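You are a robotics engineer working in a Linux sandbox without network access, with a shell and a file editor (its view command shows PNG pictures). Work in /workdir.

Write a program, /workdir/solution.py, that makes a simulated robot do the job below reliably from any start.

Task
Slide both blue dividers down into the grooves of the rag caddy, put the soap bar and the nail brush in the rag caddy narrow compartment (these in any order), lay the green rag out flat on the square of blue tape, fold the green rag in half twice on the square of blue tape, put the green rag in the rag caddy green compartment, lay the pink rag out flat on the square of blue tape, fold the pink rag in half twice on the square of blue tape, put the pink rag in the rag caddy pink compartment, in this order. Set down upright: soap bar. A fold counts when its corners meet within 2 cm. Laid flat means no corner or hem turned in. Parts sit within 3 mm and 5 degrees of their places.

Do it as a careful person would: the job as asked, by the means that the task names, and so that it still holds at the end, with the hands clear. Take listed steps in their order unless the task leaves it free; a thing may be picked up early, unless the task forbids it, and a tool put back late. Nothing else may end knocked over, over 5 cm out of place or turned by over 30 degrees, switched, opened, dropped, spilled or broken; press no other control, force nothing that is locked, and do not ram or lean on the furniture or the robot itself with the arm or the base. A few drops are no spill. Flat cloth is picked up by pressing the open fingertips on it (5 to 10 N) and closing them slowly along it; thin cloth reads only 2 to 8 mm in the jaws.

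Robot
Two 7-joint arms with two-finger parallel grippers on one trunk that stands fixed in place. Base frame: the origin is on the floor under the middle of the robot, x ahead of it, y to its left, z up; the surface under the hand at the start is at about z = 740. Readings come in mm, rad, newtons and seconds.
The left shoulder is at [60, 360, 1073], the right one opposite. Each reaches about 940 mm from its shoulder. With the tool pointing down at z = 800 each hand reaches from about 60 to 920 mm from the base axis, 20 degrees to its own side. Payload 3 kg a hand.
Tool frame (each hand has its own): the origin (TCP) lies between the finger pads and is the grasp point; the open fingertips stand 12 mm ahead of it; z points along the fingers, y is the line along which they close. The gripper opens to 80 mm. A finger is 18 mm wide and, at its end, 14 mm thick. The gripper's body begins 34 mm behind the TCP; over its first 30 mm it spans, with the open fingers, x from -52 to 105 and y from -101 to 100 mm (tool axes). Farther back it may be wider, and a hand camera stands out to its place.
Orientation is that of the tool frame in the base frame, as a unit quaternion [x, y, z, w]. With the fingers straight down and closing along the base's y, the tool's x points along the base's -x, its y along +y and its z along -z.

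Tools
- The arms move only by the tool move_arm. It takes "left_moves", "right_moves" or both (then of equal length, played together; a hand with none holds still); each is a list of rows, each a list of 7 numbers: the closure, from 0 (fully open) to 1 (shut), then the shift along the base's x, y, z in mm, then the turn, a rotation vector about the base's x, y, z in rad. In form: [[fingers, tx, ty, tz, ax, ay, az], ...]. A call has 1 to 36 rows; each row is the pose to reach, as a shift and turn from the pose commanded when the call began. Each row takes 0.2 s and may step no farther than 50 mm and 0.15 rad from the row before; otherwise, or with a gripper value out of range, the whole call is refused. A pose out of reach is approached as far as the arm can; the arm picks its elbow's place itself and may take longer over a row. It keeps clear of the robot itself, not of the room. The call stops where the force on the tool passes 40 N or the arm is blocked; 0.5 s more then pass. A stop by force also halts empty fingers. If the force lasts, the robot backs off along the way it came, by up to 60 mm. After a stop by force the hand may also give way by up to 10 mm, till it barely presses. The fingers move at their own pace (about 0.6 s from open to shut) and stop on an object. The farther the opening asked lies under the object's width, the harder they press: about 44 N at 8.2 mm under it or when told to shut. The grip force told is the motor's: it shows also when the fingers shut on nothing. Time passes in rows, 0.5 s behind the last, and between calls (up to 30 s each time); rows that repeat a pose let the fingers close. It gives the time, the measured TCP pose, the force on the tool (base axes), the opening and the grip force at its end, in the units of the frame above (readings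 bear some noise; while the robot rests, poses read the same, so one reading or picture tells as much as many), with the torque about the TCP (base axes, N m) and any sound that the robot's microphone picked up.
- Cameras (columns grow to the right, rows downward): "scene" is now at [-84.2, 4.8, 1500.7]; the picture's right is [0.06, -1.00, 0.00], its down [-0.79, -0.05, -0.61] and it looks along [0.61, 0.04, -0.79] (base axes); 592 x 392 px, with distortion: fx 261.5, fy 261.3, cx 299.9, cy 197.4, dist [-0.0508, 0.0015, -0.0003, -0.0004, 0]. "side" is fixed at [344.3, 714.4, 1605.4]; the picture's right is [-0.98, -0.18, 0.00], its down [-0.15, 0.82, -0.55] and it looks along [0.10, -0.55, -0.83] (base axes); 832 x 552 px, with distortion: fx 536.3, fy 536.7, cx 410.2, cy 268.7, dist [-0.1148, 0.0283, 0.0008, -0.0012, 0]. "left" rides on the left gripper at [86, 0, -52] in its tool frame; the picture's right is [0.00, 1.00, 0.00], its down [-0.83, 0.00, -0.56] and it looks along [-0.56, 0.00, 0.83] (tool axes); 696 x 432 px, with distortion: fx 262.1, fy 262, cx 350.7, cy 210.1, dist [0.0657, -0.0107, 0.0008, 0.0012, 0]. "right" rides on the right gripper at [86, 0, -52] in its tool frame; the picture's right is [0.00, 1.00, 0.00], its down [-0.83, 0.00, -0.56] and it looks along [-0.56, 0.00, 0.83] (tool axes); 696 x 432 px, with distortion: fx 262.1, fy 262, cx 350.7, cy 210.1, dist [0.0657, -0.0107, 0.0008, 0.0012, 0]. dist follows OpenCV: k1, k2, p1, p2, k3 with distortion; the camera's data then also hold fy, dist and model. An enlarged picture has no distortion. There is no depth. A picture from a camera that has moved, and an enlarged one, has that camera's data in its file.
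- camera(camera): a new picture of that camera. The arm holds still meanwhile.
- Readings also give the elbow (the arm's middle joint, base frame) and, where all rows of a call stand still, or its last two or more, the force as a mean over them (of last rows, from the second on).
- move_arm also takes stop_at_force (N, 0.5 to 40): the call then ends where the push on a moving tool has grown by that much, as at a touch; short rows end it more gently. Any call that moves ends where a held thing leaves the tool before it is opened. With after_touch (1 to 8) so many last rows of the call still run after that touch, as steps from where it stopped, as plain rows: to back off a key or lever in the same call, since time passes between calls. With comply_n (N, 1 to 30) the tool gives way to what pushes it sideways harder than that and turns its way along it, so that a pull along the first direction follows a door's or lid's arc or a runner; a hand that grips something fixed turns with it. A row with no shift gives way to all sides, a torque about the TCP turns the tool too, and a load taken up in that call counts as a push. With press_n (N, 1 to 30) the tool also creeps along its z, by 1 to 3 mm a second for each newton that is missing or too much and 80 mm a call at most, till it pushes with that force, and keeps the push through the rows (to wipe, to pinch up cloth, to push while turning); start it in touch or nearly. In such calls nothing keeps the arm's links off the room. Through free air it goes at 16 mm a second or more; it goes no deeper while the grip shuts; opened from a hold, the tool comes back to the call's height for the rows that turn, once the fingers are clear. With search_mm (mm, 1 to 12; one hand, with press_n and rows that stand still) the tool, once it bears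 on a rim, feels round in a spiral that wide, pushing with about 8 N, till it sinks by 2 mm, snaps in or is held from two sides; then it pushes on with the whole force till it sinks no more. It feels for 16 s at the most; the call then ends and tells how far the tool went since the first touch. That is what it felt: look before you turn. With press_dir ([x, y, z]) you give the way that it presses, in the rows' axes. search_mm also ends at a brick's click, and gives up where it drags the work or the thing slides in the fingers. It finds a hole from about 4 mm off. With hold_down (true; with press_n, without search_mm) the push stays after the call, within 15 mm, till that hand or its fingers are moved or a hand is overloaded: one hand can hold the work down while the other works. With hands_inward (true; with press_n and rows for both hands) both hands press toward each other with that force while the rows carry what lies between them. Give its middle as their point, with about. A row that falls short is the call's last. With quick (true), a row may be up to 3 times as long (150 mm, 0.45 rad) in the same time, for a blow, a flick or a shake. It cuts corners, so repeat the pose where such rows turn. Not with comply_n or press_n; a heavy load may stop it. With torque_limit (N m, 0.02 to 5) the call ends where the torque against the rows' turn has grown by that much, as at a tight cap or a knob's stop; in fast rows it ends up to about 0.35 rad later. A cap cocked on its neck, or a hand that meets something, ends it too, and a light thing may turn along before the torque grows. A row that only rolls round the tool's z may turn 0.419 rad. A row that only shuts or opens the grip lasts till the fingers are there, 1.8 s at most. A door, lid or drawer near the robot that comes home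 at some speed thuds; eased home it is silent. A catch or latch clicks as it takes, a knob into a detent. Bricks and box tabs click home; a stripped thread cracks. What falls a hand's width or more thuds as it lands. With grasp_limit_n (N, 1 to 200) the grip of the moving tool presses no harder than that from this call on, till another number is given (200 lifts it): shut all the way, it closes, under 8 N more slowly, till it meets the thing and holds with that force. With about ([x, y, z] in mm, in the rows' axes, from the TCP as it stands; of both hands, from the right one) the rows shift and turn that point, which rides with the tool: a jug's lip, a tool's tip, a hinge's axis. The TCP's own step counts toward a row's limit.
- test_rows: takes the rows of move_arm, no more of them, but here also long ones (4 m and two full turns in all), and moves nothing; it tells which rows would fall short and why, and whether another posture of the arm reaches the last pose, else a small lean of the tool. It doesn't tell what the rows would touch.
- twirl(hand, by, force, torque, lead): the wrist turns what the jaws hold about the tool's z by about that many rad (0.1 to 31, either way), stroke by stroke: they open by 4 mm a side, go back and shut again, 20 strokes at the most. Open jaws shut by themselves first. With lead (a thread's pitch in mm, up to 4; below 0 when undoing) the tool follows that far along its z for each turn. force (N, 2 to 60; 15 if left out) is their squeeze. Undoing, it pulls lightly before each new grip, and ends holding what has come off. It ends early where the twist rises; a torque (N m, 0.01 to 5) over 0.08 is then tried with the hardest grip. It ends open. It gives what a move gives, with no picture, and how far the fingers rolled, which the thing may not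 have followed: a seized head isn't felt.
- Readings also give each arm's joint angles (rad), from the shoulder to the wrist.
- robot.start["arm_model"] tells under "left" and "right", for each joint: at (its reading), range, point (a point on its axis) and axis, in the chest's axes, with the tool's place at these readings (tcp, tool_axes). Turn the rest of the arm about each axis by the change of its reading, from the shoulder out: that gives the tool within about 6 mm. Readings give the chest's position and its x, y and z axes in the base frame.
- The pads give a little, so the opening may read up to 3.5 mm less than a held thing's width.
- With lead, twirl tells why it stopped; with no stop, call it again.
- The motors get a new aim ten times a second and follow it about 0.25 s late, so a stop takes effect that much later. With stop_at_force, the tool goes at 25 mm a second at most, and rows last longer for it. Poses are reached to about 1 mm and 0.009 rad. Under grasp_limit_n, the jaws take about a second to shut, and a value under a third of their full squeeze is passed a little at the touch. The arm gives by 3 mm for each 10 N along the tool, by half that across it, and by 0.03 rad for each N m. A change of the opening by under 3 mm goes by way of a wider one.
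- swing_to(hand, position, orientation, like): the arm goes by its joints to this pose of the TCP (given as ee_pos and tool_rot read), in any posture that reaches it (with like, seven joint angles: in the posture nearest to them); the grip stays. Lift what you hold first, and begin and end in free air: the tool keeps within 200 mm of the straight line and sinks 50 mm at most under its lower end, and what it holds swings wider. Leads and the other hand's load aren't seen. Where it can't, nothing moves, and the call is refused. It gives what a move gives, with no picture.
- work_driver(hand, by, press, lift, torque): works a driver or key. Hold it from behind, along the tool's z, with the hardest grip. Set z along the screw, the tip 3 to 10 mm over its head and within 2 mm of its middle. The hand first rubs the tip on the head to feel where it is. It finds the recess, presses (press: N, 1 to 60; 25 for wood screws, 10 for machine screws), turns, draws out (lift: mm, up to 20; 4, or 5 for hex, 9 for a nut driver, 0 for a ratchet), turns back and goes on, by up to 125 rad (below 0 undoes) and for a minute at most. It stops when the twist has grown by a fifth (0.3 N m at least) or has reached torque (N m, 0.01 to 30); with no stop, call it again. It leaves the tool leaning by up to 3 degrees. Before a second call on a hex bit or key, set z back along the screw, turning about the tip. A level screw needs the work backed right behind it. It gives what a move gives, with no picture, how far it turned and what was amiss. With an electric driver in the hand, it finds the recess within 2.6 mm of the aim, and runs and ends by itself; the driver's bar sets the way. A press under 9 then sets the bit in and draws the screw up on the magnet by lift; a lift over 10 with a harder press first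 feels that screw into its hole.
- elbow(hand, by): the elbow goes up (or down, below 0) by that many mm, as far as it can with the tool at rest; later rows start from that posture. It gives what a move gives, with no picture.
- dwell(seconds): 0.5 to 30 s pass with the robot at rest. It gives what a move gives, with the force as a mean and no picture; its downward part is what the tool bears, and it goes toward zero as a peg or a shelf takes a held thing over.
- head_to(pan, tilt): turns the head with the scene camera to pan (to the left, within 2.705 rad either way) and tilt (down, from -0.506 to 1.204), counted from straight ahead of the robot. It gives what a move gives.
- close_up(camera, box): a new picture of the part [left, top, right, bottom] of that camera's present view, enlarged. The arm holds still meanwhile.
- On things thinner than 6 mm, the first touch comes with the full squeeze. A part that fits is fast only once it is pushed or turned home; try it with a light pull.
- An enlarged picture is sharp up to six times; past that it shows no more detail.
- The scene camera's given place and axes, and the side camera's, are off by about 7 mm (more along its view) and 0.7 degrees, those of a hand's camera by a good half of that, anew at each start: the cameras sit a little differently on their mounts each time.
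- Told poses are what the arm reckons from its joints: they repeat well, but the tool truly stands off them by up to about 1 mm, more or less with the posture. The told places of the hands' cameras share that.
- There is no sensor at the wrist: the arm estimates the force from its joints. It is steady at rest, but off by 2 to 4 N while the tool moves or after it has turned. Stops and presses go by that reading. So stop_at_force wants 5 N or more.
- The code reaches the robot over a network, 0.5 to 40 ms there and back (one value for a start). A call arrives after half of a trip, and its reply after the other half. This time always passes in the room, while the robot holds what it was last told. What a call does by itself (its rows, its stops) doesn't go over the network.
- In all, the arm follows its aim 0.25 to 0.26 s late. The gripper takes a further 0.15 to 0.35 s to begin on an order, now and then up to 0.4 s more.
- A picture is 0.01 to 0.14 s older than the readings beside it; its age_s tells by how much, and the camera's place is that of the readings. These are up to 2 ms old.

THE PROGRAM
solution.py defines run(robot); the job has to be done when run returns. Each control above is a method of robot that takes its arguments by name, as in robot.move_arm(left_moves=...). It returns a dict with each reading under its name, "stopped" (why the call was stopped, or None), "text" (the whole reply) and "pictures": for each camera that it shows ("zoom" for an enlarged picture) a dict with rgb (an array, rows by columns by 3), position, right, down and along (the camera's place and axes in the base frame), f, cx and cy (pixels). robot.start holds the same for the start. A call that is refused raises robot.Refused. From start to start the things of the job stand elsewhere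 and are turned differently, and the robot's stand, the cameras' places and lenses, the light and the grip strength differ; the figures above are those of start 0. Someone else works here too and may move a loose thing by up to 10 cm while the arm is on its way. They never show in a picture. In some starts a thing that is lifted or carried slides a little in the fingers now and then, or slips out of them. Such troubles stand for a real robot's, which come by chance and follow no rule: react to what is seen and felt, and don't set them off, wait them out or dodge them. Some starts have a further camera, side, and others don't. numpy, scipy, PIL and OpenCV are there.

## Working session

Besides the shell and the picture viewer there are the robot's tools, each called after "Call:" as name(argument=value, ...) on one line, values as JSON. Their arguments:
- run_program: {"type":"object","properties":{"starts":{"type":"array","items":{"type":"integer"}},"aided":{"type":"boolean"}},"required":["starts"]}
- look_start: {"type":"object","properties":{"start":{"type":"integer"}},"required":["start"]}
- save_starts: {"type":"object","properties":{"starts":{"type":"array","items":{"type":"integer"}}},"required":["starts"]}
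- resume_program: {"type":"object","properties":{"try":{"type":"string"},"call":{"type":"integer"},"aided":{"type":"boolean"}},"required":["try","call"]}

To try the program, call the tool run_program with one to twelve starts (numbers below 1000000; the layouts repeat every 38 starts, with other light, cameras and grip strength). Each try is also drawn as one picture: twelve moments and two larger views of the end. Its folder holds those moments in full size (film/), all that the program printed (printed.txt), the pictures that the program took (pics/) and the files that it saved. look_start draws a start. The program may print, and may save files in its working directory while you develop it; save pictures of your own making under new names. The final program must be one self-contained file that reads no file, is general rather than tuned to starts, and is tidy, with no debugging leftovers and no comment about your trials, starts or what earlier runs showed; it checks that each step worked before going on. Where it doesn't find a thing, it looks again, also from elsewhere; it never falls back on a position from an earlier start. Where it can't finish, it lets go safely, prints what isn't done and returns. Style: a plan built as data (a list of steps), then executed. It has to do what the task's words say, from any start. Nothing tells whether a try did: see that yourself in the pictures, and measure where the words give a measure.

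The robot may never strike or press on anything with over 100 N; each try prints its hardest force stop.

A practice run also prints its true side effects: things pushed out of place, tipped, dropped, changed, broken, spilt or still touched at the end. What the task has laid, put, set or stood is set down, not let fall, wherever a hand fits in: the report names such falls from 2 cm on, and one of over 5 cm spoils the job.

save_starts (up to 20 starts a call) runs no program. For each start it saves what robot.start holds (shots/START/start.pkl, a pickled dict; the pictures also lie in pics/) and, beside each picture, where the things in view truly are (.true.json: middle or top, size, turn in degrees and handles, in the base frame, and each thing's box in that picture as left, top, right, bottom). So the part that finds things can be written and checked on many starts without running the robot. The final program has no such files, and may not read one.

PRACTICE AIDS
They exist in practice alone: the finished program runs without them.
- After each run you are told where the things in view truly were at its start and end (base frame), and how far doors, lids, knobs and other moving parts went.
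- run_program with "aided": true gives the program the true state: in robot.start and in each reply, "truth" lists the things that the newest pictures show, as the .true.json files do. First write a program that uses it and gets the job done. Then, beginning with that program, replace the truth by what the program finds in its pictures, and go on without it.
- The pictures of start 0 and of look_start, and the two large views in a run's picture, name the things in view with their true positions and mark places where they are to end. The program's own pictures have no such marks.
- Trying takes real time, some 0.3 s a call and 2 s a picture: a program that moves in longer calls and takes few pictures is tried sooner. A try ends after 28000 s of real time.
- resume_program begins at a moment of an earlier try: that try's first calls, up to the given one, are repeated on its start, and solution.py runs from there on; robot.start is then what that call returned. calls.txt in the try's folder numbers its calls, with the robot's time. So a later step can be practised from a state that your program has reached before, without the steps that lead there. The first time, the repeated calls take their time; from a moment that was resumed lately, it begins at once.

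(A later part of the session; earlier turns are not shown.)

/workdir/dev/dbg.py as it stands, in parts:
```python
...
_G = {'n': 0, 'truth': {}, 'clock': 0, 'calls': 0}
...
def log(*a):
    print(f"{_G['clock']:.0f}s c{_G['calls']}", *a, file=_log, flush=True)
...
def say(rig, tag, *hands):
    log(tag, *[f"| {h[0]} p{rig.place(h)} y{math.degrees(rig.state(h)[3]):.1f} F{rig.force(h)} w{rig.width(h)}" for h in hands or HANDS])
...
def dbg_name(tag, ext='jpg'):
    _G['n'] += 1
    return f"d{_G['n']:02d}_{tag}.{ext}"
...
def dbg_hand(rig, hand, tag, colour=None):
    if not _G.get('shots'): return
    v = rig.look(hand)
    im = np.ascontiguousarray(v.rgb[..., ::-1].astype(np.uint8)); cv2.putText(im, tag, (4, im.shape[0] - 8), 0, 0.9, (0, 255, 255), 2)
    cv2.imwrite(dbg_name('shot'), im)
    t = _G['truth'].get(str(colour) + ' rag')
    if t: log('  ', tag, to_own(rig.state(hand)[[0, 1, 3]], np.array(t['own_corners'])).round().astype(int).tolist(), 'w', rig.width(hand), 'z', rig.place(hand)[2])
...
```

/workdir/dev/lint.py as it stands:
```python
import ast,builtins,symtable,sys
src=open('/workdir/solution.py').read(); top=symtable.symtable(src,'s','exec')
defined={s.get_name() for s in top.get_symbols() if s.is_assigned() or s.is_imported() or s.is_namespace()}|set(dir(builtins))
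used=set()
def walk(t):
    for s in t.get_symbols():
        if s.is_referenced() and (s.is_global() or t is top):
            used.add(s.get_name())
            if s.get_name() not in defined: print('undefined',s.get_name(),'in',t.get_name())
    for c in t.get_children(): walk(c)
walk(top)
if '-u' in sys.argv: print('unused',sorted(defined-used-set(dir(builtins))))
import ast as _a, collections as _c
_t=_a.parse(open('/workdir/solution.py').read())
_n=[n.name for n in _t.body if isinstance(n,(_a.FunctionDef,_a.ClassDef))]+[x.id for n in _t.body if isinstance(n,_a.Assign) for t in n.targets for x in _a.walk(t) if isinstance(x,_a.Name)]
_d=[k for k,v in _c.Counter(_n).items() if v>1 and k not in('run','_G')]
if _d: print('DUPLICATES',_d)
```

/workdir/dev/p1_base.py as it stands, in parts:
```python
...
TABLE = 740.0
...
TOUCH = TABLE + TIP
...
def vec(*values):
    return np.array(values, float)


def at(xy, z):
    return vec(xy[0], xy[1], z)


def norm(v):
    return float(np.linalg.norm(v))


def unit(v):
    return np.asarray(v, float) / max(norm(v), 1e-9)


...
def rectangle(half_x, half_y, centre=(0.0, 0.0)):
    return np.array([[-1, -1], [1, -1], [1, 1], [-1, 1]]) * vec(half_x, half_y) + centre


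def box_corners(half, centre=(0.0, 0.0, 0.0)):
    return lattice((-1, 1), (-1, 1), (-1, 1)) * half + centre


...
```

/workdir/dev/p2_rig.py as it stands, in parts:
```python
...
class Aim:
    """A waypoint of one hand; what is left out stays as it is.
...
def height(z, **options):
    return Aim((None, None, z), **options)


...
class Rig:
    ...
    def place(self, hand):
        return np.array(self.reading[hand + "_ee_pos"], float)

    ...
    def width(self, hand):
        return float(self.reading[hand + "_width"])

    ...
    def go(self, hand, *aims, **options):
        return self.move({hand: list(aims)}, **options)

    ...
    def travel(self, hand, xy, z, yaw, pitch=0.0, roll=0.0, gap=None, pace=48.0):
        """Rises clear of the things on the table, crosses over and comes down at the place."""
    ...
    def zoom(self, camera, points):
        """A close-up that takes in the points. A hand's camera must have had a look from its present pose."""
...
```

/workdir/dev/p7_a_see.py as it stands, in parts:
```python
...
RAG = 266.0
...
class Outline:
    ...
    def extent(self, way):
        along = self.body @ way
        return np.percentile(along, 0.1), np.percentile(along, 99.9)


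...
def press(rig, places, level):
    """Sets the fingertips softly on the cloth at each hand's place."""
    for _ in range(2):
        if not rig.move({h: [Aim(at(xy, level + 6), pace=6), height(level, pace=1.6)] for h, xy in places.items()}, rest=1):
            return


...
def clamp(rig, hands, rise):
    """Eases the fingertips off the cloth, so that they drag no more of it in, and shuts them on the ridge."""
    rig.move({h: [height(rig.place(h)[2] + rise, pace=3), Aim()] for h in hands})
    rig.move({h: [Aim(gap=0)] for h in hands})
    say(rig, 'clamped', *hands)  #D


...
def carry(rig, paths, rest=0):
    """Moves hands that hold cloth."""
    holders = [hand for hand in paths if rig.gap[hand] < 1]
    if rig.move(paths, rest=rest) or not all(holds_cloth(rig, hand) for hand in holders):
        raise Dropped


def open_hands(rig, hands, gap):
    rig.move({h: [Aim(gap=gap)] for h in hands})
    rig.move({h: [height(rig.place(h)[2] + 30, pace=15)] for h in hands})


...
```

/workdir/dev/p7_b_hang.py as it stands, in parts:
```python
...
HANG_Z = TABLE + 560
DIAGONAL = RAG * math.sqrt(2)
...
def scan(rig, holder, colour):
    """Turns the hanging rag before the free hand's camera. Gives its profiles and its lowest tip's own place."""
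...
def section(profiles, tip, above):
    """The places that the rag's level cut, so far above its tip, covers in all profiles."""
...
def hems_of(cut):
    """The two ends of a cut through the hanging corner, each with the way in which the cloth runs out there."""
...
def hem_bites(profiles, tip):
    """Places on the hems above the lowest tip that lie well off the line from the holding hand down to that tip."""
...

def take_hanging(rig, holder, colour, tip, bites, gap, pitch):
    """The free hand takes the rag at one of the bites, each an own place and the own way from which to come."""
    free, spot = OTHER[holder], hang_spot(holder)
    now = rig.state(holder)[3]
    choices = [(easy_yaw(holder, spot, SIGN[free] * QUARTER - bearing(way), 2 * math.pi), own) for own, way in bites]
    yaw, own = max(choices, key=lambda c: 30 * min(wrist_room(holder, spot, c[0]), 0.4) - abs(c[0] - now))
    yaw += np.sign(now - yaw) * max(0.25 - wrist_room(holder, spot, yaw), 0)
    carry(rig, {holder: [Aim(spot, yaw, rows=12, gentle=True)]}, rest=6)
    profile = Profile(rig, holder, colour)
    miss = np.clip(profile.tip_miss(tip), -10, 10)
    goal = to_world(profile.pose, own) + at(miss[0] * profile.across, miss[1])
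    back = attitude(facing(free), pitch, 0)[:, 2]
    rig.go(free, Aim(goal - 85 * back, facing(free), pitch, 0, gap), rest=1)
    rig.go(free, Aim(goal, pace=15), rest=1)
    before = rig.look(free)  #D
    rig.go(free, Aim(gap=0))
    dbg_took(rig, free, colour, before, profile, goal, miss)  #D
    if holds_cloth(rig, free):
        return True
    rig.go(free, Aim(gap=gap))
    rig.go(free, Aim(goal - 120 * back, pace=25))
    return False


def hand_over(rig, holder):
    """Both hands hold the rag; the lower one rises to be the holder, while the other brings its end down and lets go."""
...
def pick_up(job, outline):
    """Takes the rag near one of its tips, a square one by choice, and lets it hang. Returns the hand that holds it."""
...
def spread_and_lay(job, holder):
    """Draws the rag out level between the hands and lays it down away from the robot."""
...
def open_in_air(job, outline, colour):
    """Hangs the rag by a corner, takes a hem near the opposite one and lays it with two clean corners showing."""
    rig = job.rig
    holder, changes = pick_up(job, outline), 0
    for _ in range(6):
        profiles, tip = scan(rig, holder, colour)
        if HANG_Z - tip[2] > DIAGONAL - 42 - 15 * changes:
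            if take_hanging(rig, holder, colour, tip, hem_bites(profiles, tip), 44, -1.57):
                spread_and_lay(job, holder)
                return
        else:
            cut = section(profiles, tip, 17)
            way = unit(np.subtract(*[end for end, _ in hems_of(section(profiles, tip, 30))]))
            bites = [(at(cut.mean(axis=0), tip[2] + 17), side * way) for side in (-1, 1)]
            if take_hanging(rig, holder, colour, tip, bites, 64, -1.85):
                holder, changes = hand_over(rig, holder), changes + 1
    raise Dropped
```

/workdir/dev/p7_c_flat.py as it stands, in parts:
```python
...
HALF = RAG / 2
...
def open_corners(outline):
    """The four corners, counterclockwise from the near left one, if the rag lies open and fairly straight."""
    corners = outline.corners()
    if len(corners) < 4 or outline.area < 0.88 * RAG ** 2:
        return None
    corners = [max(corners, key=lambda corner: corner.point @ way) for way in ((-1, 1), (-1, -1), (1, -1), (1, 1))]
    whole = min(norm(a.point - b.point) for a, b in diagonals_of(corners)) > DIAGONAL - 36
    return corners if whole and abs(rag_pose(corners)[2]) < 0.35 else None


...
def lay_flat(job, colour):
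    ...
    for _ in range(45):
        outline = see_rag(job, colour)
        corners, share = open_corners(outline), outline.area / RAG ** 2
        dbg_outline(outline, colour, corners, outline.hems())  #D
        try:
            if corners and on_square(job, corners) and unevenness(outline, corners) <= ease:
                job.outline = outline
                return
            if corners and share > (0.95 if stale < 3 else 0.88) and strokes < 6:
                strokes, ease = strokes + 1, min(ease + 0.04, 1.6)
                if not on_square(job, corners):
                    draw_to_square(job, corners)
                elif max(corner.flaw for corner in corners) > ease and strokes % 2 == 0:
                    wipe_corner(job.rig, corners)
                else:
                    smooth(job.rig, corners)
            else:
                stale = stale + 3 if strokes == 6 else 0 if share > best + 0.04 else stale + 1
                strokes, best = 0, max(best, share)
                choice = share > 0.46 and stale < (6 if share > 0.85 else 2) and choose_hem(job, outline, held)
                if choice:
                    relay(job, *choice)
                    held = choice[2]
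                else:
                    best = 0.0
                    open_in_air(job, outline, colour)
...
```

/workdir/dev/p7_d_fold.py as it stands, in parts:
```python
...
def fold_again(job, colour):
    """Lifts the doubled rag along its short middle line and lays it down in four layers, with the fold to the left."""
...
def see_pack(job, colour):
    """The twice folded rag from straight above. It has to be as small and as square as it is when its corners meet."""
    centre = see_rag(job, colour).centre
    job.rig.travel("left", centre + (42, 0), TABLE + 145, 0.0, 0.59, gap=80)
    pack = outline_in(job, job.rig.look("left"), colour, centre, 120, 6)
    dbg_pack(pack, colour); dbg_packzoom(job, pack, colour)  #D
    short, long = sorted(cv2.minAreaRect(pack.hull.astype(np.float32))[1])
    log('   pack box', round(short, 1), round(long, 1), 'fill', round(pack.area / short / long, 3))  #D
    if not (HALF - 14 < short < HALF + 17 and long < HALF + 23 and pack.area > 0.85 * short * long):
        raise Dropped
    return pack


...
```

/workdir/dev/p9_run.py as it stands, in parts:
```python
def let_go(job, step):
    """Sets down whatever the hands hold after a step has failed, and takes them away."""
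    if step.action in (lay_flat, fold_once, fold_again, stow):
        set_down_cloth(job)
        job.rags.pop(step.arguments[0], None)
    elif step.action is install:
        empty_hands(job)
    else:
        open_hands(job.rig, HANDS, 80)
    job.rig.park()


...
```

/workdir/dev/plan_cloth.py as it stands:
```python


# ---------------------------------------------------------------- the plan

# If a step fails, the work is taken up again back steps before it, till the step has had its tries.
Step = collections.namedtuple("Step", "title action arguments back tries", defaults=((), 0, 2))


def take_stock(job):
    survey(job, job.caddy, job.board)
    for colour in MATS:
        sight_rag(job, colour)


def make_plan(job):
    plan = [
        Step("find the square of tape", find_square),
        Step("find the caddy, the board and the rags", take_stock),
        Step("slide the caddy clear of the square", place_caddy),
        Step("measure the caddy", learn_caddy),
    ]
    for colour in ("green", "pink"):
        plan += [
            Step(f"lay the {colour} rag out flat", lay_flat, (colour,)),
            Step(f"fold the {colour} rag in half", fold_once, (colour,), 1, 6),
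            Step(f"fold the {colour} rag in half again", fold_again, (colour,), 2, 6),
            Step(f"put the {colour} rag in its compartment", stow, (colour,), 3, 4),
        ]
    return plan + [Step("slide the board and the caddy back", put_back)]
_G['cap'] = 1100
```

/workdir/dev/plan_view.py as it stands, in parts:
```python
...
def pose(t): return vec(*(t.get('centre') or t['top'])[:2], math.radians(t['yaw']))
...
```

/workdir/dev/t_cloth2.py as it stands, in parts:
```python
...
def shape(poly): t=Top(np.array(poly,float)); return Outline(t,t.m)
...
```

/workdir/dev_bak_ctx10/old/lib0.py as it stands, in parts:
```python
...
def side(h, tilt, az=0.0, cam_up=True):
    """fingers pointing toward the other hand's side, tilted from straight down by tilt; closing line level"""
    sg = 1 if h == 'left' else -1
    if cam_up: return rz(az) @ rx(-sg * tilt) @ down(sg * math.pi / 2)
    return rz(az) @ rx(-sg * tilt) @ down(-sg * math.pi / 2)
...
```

```bash
cd /workdir/dev; sed -i 's/measures \\\[(\.\*)\\\]/measures \\[(.*?)\\]/' tr2.py; python3 tr2.py 112 | cut -c1-1100
```

```text
## 112_start76 
  [58s lay green out flat] |c61 26c4h0 L280 t(26,58,144) L345 t(56,63,113) |c122 67c3h2 R-1 |c136 98c3h4 d356/379u4.1@5 |c142 99c3h4 d371/373u1.4@2 |c148 91c4h4 d348/386u6.7@5 R1 |c162 97c3h4 |c168 98c3h4 d368/372u1.2@0 |c174 90c3h4 d344/374u5.5@5 R-1 STOPc179 |c191 93c3h4 d363/372u2.3@3 R1 |c205 98c3h4 |c211 99c3h4 d370/372u1.2@0
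  [425s fold green in half] box(132.3 269.1 0.493)
  [452s fold green in half again] F1[8. 0.1 4. ][10. 4.1 1. ] STOPc236 FOLD2c251=35.8 box(140.5 148.9 fill 0.928)
  [503s put green in its compart] FOLD2c258=35.8 box(140.6 148.1 fill 0.932) FOLD2c270=34.2 box(136.4 146.7 fill 0.95) STOWEDc282=40.6
  [563s lay pink out flat] |c288 33c0h0 L293 t(20,85,97) L317 t(23,87,105) L319 t(54,80,130) |c375 71c4h2 R-1 |c392 100c4h4 d374/376u0.6@2
  [765s fold pink in half] SETBACKc395
  [774s lay pink out flat] |c405 100c4h4 d374/376u0.5@5
  [774s fold pink in half] box(133.3 270.0 0.494)
  [805s fold pink in half again] F1[-2.2 10. 19. ][ 6.1 -2.9 11. ] FOLD2c445=23.8 box(144.3 146.3 fill 0.903)
  [860s put pink in its compartm] FOLD2c452=23.8 box(144.5 145.6 fill 0.904) STOWEDc464=27.0
## 112_start77 
  [57s lay green out flat] |c60 24c2h0 L292 t(22,93,129) L335 t(59,86,117) |c122 67c3h2 R-1 |c137 99c4h4 d367/379u2.2@5 |c143 100c4h4 d373/377u0.6@5
  [253s fold green in half] box(129.0 271.0 0.489)
  [278s fold green in half again] F1[9. 4. 0.][6. 2. 2.] FOLD2c182=29.3 box(139.0 150.0 fill 0.91)
  [324s put green in its compart] FOLD2c189=29.3 box(139.3 149.9 fill 0.911) STOWEDc201=30.9
  [357s lay pink out flat] |c207 34c3h0 DROPc212 |c223 34c2h0 DROPc227 |c238 33c3h0 L368 t(79,129,151) |c273 63c3h2 R-1 |c289 100c4h4 d372/383u2.1@5 |c295 100c4h4 d375/382u1.3@5 |c301 100c4h4 d376/382u1.1@5 |c307 101c4h4 d376/381u0.9@5
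  [556s fold pink in half] box(135.0 271.0 0.499)
  [587s fold pink in half again] F1[11. -2.2 2. ][ 7.9 -4.1 1. ] FOLD2c348=20.2 box(140.9 141.1 fill 0.956)
  [646s put pink in its compartm] FOLD2c356=20.2 box(141.0 141.3 fill 0.954) STOWEDc368=10.8
## 112_start79 
  [41s lay green out flat] |c51 24c1h0 L277 t(32,57,156) L316 t(20,98,116) L326 t(64,88,98) |c138 69c2h2 R-1 STOPc148 |c153 93c4h4 d362/370u2.4@2 R1 |c167 100c4h4 |c173 100c4h4 d372/377u0.9@5
  [339s fold green in half] box(131.0 270.0 0.492)
  [366s fold green in half again] F1[8. 4. 1.][8. 2. 2.] FOLD2c213=16.6 box(140.7 144.7 fill 0.929)
  [420s put green in its compart] FOLD2c220=16.6 box(140.3 145.1 fill 0.925) STOPc227 SETBACKc227
  [448s lay green out flat] |c237 27c3h0 L286 t(29,42,164) L317 t(29,67,127) L309 t(44,81,117) |c323 72c3h2 R-1 |c337 97c4h4 d370/372u2.1@1 STOPc341 STOPc342 |c345 98c4h4 d372/372u1.5@1 |c351 98c4h4 d373/374u1.6@1 STOPc354 STOPc355 |c357 99c4h4 d372/376u1.5@1 |c363 100c4h4 d375/376u1.4@1 |c369 101c4h4 d374/378u0.7@1
  [704s fold green in half] box(134.2 270.0 0.499)
  [731s fold green in half again] F1[ 4. -1. 1.][ 5. -1. 1.] FOLD2c409=15.4 box(137.1 140.5 fill 0.967)
  [785s put green in its compart] FOLD2c416=15.4 box(137.1 141.2 fill 0.963) STOWEDc428=8.2
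  [823s lay pink out flat] |c434 40c2h0 STOPc444 DROPc444 |c455 27c1h0 L201 t(18,55,115) L328 t(70,76,160) |c515 68c3h2 R-1 |c532 97c4h4 d371/376u2.4@1 STOPc535 |c538 100c4h4 d375/377u0.9@0
  [1032s fold pink in half] box(132.4 271.4 0.496)
  [1064s fold pink in half again] F1[ 5. -1. 1.][ 6. -3. 0.]
## 112_start80 
  [64s lay green out flat] |c48 29c4h1 L269 t(11,29,153) L325 t(58,76,105) |c109 68c3h2 R-1 |c123 99c4h4 d369/377u1.5@5 |c130 100c4h4 d376/377u0.5@0
  [220s fold green in half] box(135.0 270.0 0.494)
  [248s fold green in half again] F1[ 3.9 8. 14. ][7. 3.1 1. ] FOLD2c170=24.4 box(142.7 143.8 fill 0.93)
  [300s put green in its compart] FOLD2c177=24.4 box(142.7 143.4 fill 0.93) STOPc182 STOPc184 SETBACKc184
  [328s lay green out flat] |c194 28c2h0 L267 t(21,25,153) L248 t(58,90,250) L250 t(34,34,231) L243 t(36,61,213) L305 tX L305 t(65,85,91) |c355 81c3h4 R-1 |c370 94c4h4 d366/372u2.5@1 R1 |c384 100c4h4 |c390 100c4h4 d371/376u0.9@5
  [684s fold green in half] box(131.7 270.0 0.485)
  [711s fold green in half again] F1[ 5. -0. 1.][5. 1. 2.] FOLD2c430=20.1 box(138.8 140.7 fill 0.955)
  [767s put green in its compart] FOLD2c437=20.1 box(138.6 140.0 fill 0.96) STOWEDc449=30.5
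  [805s lay pink out flat] |c454 42c3h0 L326 t(23,113,122) L335 tX L336 t(50,83,102) |c538 37c2h1 DROPc542 |c553 36c1h1 L188 t(27,116,160) L334 t(78,81,96) |c615 68c3h2 R-1
## 112_start82 
  [58s lay green out flat] |c60 27c2h0 L256 t(30,81,189) L326 t(71,85,134) |c122 60c2h2 R-1 |c140 80c3h3 R1 |c154 98c4h4 |c160 98c4h4 d363/375u2.3@5 |c167 100c4h4 d373/373u0.6@0
  [314s fold green in half] box(133.3 270.0 0.492)
  [339s fold green in half again] F1[ 5. -0.9 1. ][ 8. -0.8 0. ] STOPc192 FOLD2c206=14.7 box(141.5 144.0 fill 0.932)
  [393s put green in its compart] FOLD2c213=14.7 box(141.6 144.2 fill 0.931) STOPc218 STOWEDc225=15.0
  [426s lay pink out flat] |c230 38c3h0 DROPc234 |c246 38c3h0 L321 t(23,102,128) L315 t(26,94,136) L325 t(72,74,123) |c332 74c4h3 R-1 |c347 101c4h4 d374/381u1.2@5 STOPc350 |c353 101c4h4 d375/382u1.2@5 STOPc356 |c360 101c4h4 d376/382u1.2@5 |c367 101c4h4 d380/380u0.7@0
  [689s fold pink in half] box(132.1 271.1 0.496)
  [716s fold pink in half again] F1[7. 2.1 5. ][8. 2.1 2. ] FOLD2c406=12.8 box(139.5 142.1 fill 0.919)
  [766s put pink in its compartm] FOLD2c413=12.8 box(137.6 144.1 fill 0.919) STOWEDc425=24.9
## 112_start84 
  [77s lay green out flat] |c61 18c2h0 DROPc62 |c74 18c3h0 L273 t(22,90,151) L335 tX L340 t(63,75,96) |c158 54c3h2 R-1 |c173 93c3h4 d361/362u5.4@2 R-1 |c187 98c4h4 d370/374u1.2@2 |c194 99c4h4 d372/374u1.2@2 |c201 100c4h4 d374/375u0.9@2
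  [376s fold green in half] box(131.3 270.1 0.489)
  [401s fold green in half again] F1[4. 1.1 4. ][10.1 -5.8 2. ] STOPc220 FOLD2c241=54.9 box(160.7 167.1 fill 0.767) SETBACKc242
  [458s lay green out flat] |c252 29c4h0 L287 t(22,67,153) L338 t(69,80,86) |c313 73c4h3 R-1 STOPc318 |c329 99c2h4 d355/381u4.7@5 |c336 97c2h4 d365/367u1.9@2 |c342 90c2h4 d345/367u4.4@4 R-1 |c356 98c3h4 d368/372u1.6@0 |c362 98c3h4 d372/373u1.8@2 STOPc368 |c371 99c3h4 d372/372u1.4@0 |c380 99c3h4 d371/373u1.8@2 |c387 99c3h4 d372/373u1.9@2 STOPc390 |c393 99c3h4 d373/373u1.6@2 |c401 92c4h4 d350/380u5.5@5 R-1 |c415 97c4h4 d366/371u2.9@2 |c422 99c4h4 d367/376u2.3@2 |c429 100c3h4 d369/375u2.2@2 |c435 99c3h4 d368/373u1.8@2 |c441 98c4h6 d368/370u2.3@2 |c447 98c5h6 d370/374u2.2@2 |c458 99c3h4 d366/373u2.0@2 L314 t(17,130,142) L323 t(63,76,118) |c518 74c3h4 R-1 |c532 100c3h4 d368/375u1.7@0 |c538 100c3h4 d376/376u1.0@0
  [1044s fold green in half] STOPc544 box(134.0 269.8 0.497)
  [1074s fold green in half again] F1[-0. 7. 13.][ 7. -1. 2.] STOPc563
## 112_start87 
  [59s lay green out flat] |c60 29c3h0 L293 t(30,69,122) L322 t(60,72,105) |c123 59c2h2 R-1 |c140 82c2h3 R1 |c155 97c3h4 |c161 98c3h4 d357/375u3.3@5 |c167 89c4h4 d343/381u6.9@5 R-1 |c182 96c4h4 d361/379u3.3@5 |c190 99c4h4 d375/376u0.7@0
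  [360s fold green in half] box(133.4 269.0 0.491)
  [386s fold green in half again] F1[9. 0.8 3. ][6. 0.9 2. ] STOPc215 FOLD2c230=14.2 box(140.1 142.4 fill 0.938)
  [434s put green in its compart] FOLD2c237=14.2 box(140.0 142.5 fill 0.937) STOWEDc249=15.7
  [469s lay pink out flat] |c255 36c4h0 L296 t(28,80,189) L331 tX L334 t(67,77,140) |c340 61c1h1 R-1 STOPc345 |c355 94c3h2 R1 |c369 98c4h4 |c375 99c3h4 d358/377u3.5@5 |c382 98c3h4 d368/370u1.7@2 STOPc385 |c389 98c3h4 d368/370u2.0@2 STOPc392 STOPc393 |c396 99c3h4 d369/369u1.7@2 |c402 98c3h4 d368/369u1.9@0 |c408 90c4h4 d343/384u7.5@5 R-1 |c423 96c3h4 d361/369u2.3@2 |c430 99c3h4 d366/374u2.3@2 |c436 90c4h4 d343/382u7.1@5 |c442 96c4h4 d367/382u2.8@5 |c448 98c4h4 d373/378u1.0@5
  [871s fold pink in half] box(136.4 275.5 0.506)
  [903s fold pink in half again] F1[-21.8 -7.5 0. ][7.9 6.2 1. ] FOLD2c492=22.4 box(143.9 145.9 fill 0.922)
  [964s put pink in its compartm] FOLD2c499=22.4 box(144.1 145.4 fill 0.921) FOLD2c511=24.2 box(142.1 144.9 fill 0.925) STOWEDc523=27.4
## 112_start89 
  [60s lay green out flat] |c49 24c4h0 L252 t(23,85,127) L305 t(23,91,143) L324 t(77,107,110) |c136 62c5h2 R-1 |c153 98c4h4 d370/374u0.9@4
  [260s fold green in half] box(132.5 267.8 0.487)
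  [286s fold green in half again] F1[7. 0. 4.][10. -4. 4.] FOLD2c192=34.0 box(151.2 151.3 fill 0.879) SETBACKc193
  [342s lay green out flat] |c203 28c2h0 L278 t(30,65,196) L323 t(58,92,107) |c264 56c6h0 L224 t(44,64,159) L303 t(24,64,147) L319 tX L324 t(48,69,129) |c374 73c3h3 R-1 STOPc384 |c388 91c4h4 d362/365u2.9@3 R1 |c402 99c4h4 |c409 100c4h4 d373/374u0.7@2
  [722s fold green in half] box(135.0 270.5 0.492)
  [748s fold green in half again] F1[10. 3. 0.][7. 3. 1.] STOPc434 FOLD2c449=23.2 box(139.4 146.2 fill 0.938)
  [803s put green in its compart] FOLD2c457=23.2 box(140.6 146.0 fill 0.935) STOWEDc469=159.6 SETBACKc469
  [850s lay green out flat] STOPc501 |c514 19c1h0 L149 t(24,35,44) L242 t(33,35,195) L273 t(16,110,120) L335 t(75,80,87) |c625 68c2h2 R-1
## 112_start91 
  [59s lay green out flat] |c61 25c3h0 L286 t(25,74,149) L319 t(81,92,105) |c122 75c4h2 R-1 |c137 98c4h4 d365/378u2.2@5 |c143 100c4h4 d373/377u0.7@5
  [267s fold green in half] box(132.6 269.9 0.493)
  [293s fold green in half again] F1[ 7. -1. 1.][ 4. -8. 4.] STOPc168 FOLD2c183=30.5 box(139.2 149.5 fill 0.945)
  [344s put green in its compart] FOLD2c190=30.5 box(139.8 150.4 fill 0.939) FOLD2c202=26.2 box(140.0 149.8 fill 0.932) STOPc209 SETBACKc209
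  [386s lay green out flat] |c219 28c3h0 L290 t(17,87,138) L342 t(68,68,83) |c279 60c3h2 R-1 |c293 99c4h4 d370/374u0.9@1
  [529s fold green in half] box(133.4 272.2 0.487)
  [554s fold green in half again] F1[ 5.9 -4.1 1. ][ 3.9 -8.1 3. ] STOPc318 FOLD2c332=34.1 box(144.6 154.9 fill 0.876)
  [603s put green in its compart] FOLD2c339=34.1 box(144.8 154.9 fill 0.877) FOLD2c351=33.5 box(145.9 154.4 fill 0.89) STOWEDc363=35.0
  [652s lay pink out flat] |c369 37c3h0 L313 t(25,101,155) L324 t(53,87,111) |c432 50c1h2 R-1 |c447 51c0h3 R1 |c462 94c3h4 R-1 |c477 93c4h4 R1 |c491 98c4h4 |c497 100c4h4 d372/377u1.0@5 |c503 100c4h4 d375/377u0.6@1
  [954s fold pink in half] box(131.0 271.5 0.491)
  [982s fold pink in half again] F1[10. 2.1 0. ][5. 3. 1.] FOLD2c544=10.5 box(137.2 138.6 fill 0.952)
  [1036s put pink in its compartm] FOLD2c551=10.5 box(137.0 138.6 fill 0.953) STOWEDc563=30.5
## 112_start92 
  [62s lay green out flat] |c60 27c3h0 L294 t(29,42,145) L333 t(72,81,87) |c121 61c5h2 R-1 |c135 98c4h4 d362/377u2.7@5 |c142 101c4h4 d375/376u0.4@0
  [244s fold green in half] box(130.8 272.0 0.495)
  [272s fold green in half again] F1[9. 4. 1.][7. 2. 3.] STOPc168 FOLD2c182=37.1 box(140.1 159.7 fill 0.872) SETBACKc183
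  [325s lay green out flat] |c193 26c2h0 STOPc197 DROPc197 |c208 26c2h0 L180 t(17,31,53) L247 t(85,94,252) L247 t(37,53,146) L256 t(33,33,197) L241 t(35,64,263) L248 t(19,47,232) DROPc363 |c378 25c3h1 L273 t(23,112,121) L324 tX L324 t(37,87,91) |c462 73c3h2 R-1 |c477 99c4h4 d368/375u1.4@5 |c483 99c4h4 d374/374u0.7@2
  [830s fold green in half] box(133.0 269.5 0.49)
  [859s fold green in half again] F1[5. 0. 3.][-9. 3. 0.] FOLD2c523=31.4 box(139.9 141.5 fill 0.939)
  [912s put green in its compart] FOLD2c530=31.4 box(140.1 141.7 fill 0.937) STOPc537 SETBACKc537
  [939s lay green out flat] |c547 26c2h0 L140 t(93,96,105) L142 t(72,80,82) DROPc604 |c619 13c2h0
## 112_start94 
  [56s lay green out flat] |c59 28c3h0 L255 t(33,70,175) L326 t(86,87,113) |c120 68c3h2 R-1 |c134 100c4h4 d370/377u1.1@5 |c141 101c4h4 d376/376u0.4@0
  [249s fold green in half] box(133.2 270.5 0.495)
  [276s fold green in half again] F1[ 8. 4. 10.][-8. -3. 0.] FOLD2c181=17.0 box(136.2 140.3 fill 0.966)
  [331s put green in its compart] FOLD2c188=17.0 box(136.2 140.3 fill 0.969) STOWEDc200=21.7 SETBACKc200
  [372s lay green out flat] STOPc232 STOPc263 STOPc295 STOPc326 TROUBLE
  [508s lay green out flat] STOPc364 |c377 30c2h1 L231 t(20,58,71) L308 t(21,108,128) L322 t(94,98,113) |c463 77c3h3 R-1 |c478 100c4h4 d371/376u1.0@5
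  [739s fold green in half] box(134.9 270.2 0.495)
  [769s fold green in half again] F1[ 6. -3. 0.][12. -9. 2.] FOLD2c517=22.9 box(142.5 147.5 fill 0.92)
  [821s put green in its compart] FOLD2c524=22.9 box(142.5 147.2 fill 0.921) STOWEDc536=168.0 SETBACKc536
  [863s lay green out flat] |c546 9c1h0 STOPc552 STOPc559 DROPc560 |c571 9c0h0 STOPc577 STOPc581 STOPc584 STOPc586 DROPc587 |c598 8c1h0 STOPc610 DROPc611 |c622 9c1h0 STOPc625 STOPc629 STOPc636 STOPc637 DROPc637 |c648 10c3h0 STOPc656 STOPc661 DROPc662 |c673 10c1h0 STOPc677 DROPc677 |c692 10c1h0
## 112_start95 
  [63s lay green out flat] |c61 26c3h0 L284 t(30,47,145) L325 t(57,79,86) |c121 62c4h2 R-1 |c135 99c4h4 d366/374u1.5@5 |c141 100c4h4 d374/375u0.6@1
  [245s fold green in half] box(132.5 271.0 0.489)
  [271s fold green in half again] F1[9. 3. 3.][9. 1. 7.] FOLD2c180=22.0 box(146.2 148.6 fill 0.904)
  [334s put green in its compart] FOLD2c187=22.0 box(146.0 148.6 fill 0.905) FOLD2c199=22.0 box(146.0 150.5 fill 0.897) FOLD2c211=21.4 box(144.9 147.0 fill 0.895) STOWEDc223=22.4
  [408s lay pink out flat] |c228 31c2h0 L287 t(19,74,83) L324 t(79,106,117) |c293 65c5h2 R-1 |c308 98c4h4 d363/373u1.9@4 |c314 100c4h4 d372/376u0.8@1
  [574s fold pink in half] box(131.0 270.9 0.495)
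  [604s fold pink in half again] F1[-12. -2. 0.][-6. 2. 1.] FOLD2c353=33.2 box(140.9 144.2 fill 0.943)
  [656s put pink in its compartm] FOLD2c360=33.2 box(141.3 144.8 fill 0.936) FOLD2c372=33.0 box(141.0 143.6 fill 0.935) STOWEDc384=34.5
```

```bash
cd /workdir/dev; python3 - <<'E'
s=open('p7_c_flat.py').read()
s=s.replace("if corners and share > (0.95 if stale < 3 else 0.88) and strokes < 6:\n                strokes, ease = strokes + 1, min(ease + 0.04, 1.6)",
"if corners and (share > 0.95 or strokes or stale >= 3) and strokes < 7:\n                strokes, ease = strokes + 1, min(ease + 0.025, 1.6)")
s=s.replace("stale + 3 if strokes == 6","stale + 3 if strokes == 7")
s=s.replace("elif max(corner.flaw for corner in corners) > ease and strokes % 2 == 0:","elif max(corner.flaw for corner in corners) > ease and strokes in (2, 5):")
s=s.replace("> DIAGONAL - 36","> DIAGONAL - 40")
open('p7_c_flat.py','w').write(s)
s=open('p7_b_hang.py').read()
old=s[s.index("    holder, changes = pick_up(job, outline), 0\n"):]
new='''    holder, lengths = pick_up(job, outline), [0.0]
    for _ in range(6):
        profiles, tip = scan(rig, holder, colour)
        length = HANG_Z - tip[2]
        if length > DIAGONAL - 27 - 15 * len(lengths):
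            if take_hanging(rig, holder, colour, tip, hem_bites(profiles, tip), 44, -1.57):
                spread_and_lay(job, holder)
                return
            continue
        if length < RAG + 5 and abs(length - lengths[-1]) < 25:
            taken = take_hanging(rig, holder, colour, tip, hem_bites(profiles, tip), 30, -1.57)
        else:
            taken = take_hanging(rig, holder, colour, tip, tip_bites(profiles, tip), 64, -1.85)
        if taken:
            holder, lengths = hand_over(rig, holder), lengths + [length]
    raise Dropped
'''
s=s.replace(old,new).replace('''def take_hanging(''','''def tip_bites(profiles, tip):
    """The place just above the lowest tip, to be taken from either side."""
    way = unit(np.subtract(*[end for end, _ in hems_of(section(profiles, tip, 30))]))
    return [(at(section(profiles, tip, 17).mean(axis=0), tip[2] + 17), side * way) for side in (-1, 1)]


def take_hanging(''')
open('p7_b_hang.py','w').write(s)
s=open('plan_cloth.py').read()
a=s.index('    for colour in ("green", "pink"):'); b=s.index("_G['cap']")
s=s[:a]+'''    return plan + [Step("lay", lay_flat, ("green",)), Step("fold", fold_once, ("green",), 1, 6), Step("fold again", fold_loose, ("green",), 2, 6), Step("exp", exp, (), 3, 4)]


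def fold_loose(job, colour):
    _G['loose'] = 1
    fold_again(job, colour)


def corners_now(tag):
    t = _G['truth']['green rag']; c = np.array(t['own_corners'])
    log('XP', tag, 'spread', np.linalg.norm(c[:, None] - c[None], axis=2).max().round(1), (c - (*t['centre'][:2], TABLE)).round(1).tolist(), 'top', t['top_z'] - TABLE)


def side_shot(rig, tag):
    v = rig.zoom('scene', box_corners(vec(70, 110, 80), rig.place('left') - (0, 0, 60)))
    im = np.ascontiguousarray(v.rgb[..., ::-1].astype(np.uint8)); cv2.putText(im, tag, (4, im.shape[0] - 8), 0, 0.9, (0, 255, 255), 2)
    cv2.imwrite(dbg_name('side'), im)


def exp(job):
    rig, colour = job.rig, 'green'
    _G['shots'] = 1
    first = int(abs(job.caddy.pose[2]) * 1000 + job.square[0]) % 4
    for k in range(40):
        pack = see_pack(job, colour); corners_now('rest')
        v = (first + k) % 4
        gap, clear, push, close, still = [(40, 14, 2, 16, 0), (54, 14, 1.5, 18, 0), (50, 12, 1.5, 17, 1), (68, 14, 1.5, 20, 0)][v]
        grip = vec(np.mean(pack.extent(vec(1, 0))) + 6, pack.extent(vec(0, 1))[1] + clear - gap / 2)
        rig.travel("left", grip, TABLE + 35, 0.0, 0.0, -0.06, gap)
        press(rig, {"left": grip}, TOUCH + push); say(rig, 'pressed', 'left')
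        if still:
            grip = grip - (0, (gap - close) / 2)
            rig.go("left", Aim((*grip, None), gap=close, rows=8), rest=2)
        else:
            rig.go("left", Aim(gap=close))
        clamp(rig, ["left"], 2); w = rig.width('left'); dbg_hand(rig, 'left', f'v{v} w{w}'); corners_now(f'pinched v{v} w {w}')
        if w < 3:
            open_hands(rig, ['left'], gap); continue
        x, y = job.square[0] + 10, job.square[1] + 50
        try:
            carry(rig, {"left": [Aim((None, grip[1] - 30, TABLE + 80), roll=0, pace=25), Aim((None, grip[1] - 60, TABLE + 165), pace=30),
                                 height(TABLE + 205), Aim((x + 40, y - 60, TABLE + 205), -1.0, gentle=True), Aim((x, y - 135, TABLE + 205), 0, gentle=True), height(TABLE + 155, pace=25)]}, rest=2)
            w = rig.width('left'); side_shot(rig, f'v{v} hung w{w}'); corners_now(f'hung v{v} w {w}')
            ramp = ((-110, 139), (-40, 99), (20, 79), (58, 54), (60, 26))
            carry(rig, {"left": [Aim((x, y + s, TABLE + dz), pace=20) for s, dz in ramp]})
        except Dropped:
            log('XP slipped', v); raise
        rig.go("left", Aim((x, y + 54, TABLE + 26), gap=18))
        rig.go("left", height(TABLE + 90, pace=25), height(TABLE + 160, gap=80))
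        job.rags[colour] = rectangle(HALF / 2, HALF / 2, (x, y))
'''+"_G['cap'] = 640\n"
open('plan_x.py','w').write(s)
s=open('p7_d_fold.py').read()
s=s.replace("    if not (HALF - 14 < short < HALF + 17 and long","    if _G.get('loose') and long < 165: return pack  #D\n    if not (HALF - 14 < short < HALF + 17 and long")
open('p7_d_fold.py','w').write(s)
E
sed -i 's/if step.action in (lay_flat, fold_once, fold_again, stow):/if step.action in (lay_flat, fold_once, fold_again, stow):/' p9_run.py
cat >> plan_x.py <<'E'
stow = exp
E
sed -i 's/Step("exp", exp, (), 3, 4)/Step("exp", exp, ("green",), 3, 4)/; s/^def exp(job):/def exp(job, _):/; s/Step("fold again", fold_loose,/Step("fold again", fold_again,/; s/^_G\[.cap.\] = 640/_G["cap"] = 640; _G["loose"] = 1/' plan_x.py; ./b.sh plan_x.py; python3 lint.py; grep -n "    def move" -A48 p2_rig.py | head -90
```

```text
2932 lines
DUPLICATES ['stow']
202:    def move(self, paths, rest=0, **options):
203-        """Takes each hand in paths through its list of aims, in step. Returns why it stopped, or None."""
204-        tracks = {hand: [self.state(hand)] for hand in paths}
205-        for index in range(max(len(path) for path in paths.values())):
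206-            aims = {hand: path[index] if index < len(path) else Aim() for hand, path in paths.items()}
207-            changes = {hand: aim.after(tracks[hand][-1]) - tracks[hand][-1] for hand, aim in aims.items()}
208-            gentle = any(aim.gentle for aim in aims.values())
209-            steps = max(max(norm(c[:3]) / aims[h].pace, (norm(c[3:5]) + abs(c[5])) / 0.14) for h, c in changes.items())
210-            count = max(math.ceil(steps * (1.9 if gentle else 1)), *(aim.rows for aim in aims.values()))
211-            shares = np.arange(1, count + 1) / count
212-            if gentle:
213-                shares = shares ** 3 * (10 - 15 * shares + 6 * shares ** 2)
214-            for hand, track in tracks.items():
215-                track += list(track[-1] + shares[:, None] * changes[hand])
216-        for track in tracks.values():
217-            track += [track[-1]] * rest
218-        while any(len(track) > 1 for track in tracks.values()):
219-            count, rows = min(self.clear_rows(hand, track[1:37]) for hand, track in tracks.items()), {}
220-            for hand, track in tracks.items():
221-                origin, part = track[0], track[1:count + 1]
222-                del track[:len(part)]
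223-                rows[hand + "_moves"] = [
224-                    [float(np.clip(1 - s[6] / 80, 0, 1)), *(s[:3] - origin[:3]).tolist(),
225-                     *rotvec_of(attitude(*s[3:6]) @ attitude(*origin[3:6]).T).tolist()] for s in part]
226-                self.gap[hand] = part[-1][6]
227-            stopped = self.call("move_arm", **rows, **options)["stopped"]
228-            if stopped:
229-                return stopped
230-        return None
231-
232-    def go(self, hand, *aims, **options):
233-        return self.move({hand: list(aims)}, **options)
234-
235-    def aim_at(self, hand, tool, **options):
236-        """The aim that brings the tool to a frame, by the shorter way round."""
237-        yaw, pitch, roll = angles_of(tool[:3, :3])
238-        return Aim(tool[:3, 3], easy_yaw(hand, tool[:3, 3], yaw, 2 * math.pi), pitch, roll, **options)
239-
240-    def travel(self, hand, xy, z, yaw, pitch=0.0, roll=0.0, gap=None, pace=48.0):
241-        """Rises clear of the things on the table, crosses over and comes down at the place."""
242-        start = self.place(hand)
243-        level = max(z, min(start[2], TRAVEL + 60), TRAVEL if norm(start[:2] - xy[:2]) > 30 else 0)
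244-        aims = [height(level, pace=pace)] if start[2] < level - 20 and start[2] < TRAVEL else []
245-        middle = (start[:2] + xy[:2]) / 2
246-        if reach_of(hand, middle) < NEAREST and norm(start[:2] - xy[:2]) > 150:
247-            aims.append(Aim(at(within_reach(hand, middle), level), pace=pace))
248-        aims.append(Aim(at(xy, level), yaw, pitch, roll, gap, pace))
249-        if level > z:
250-            aims.append(height(z, pace=pace))
```

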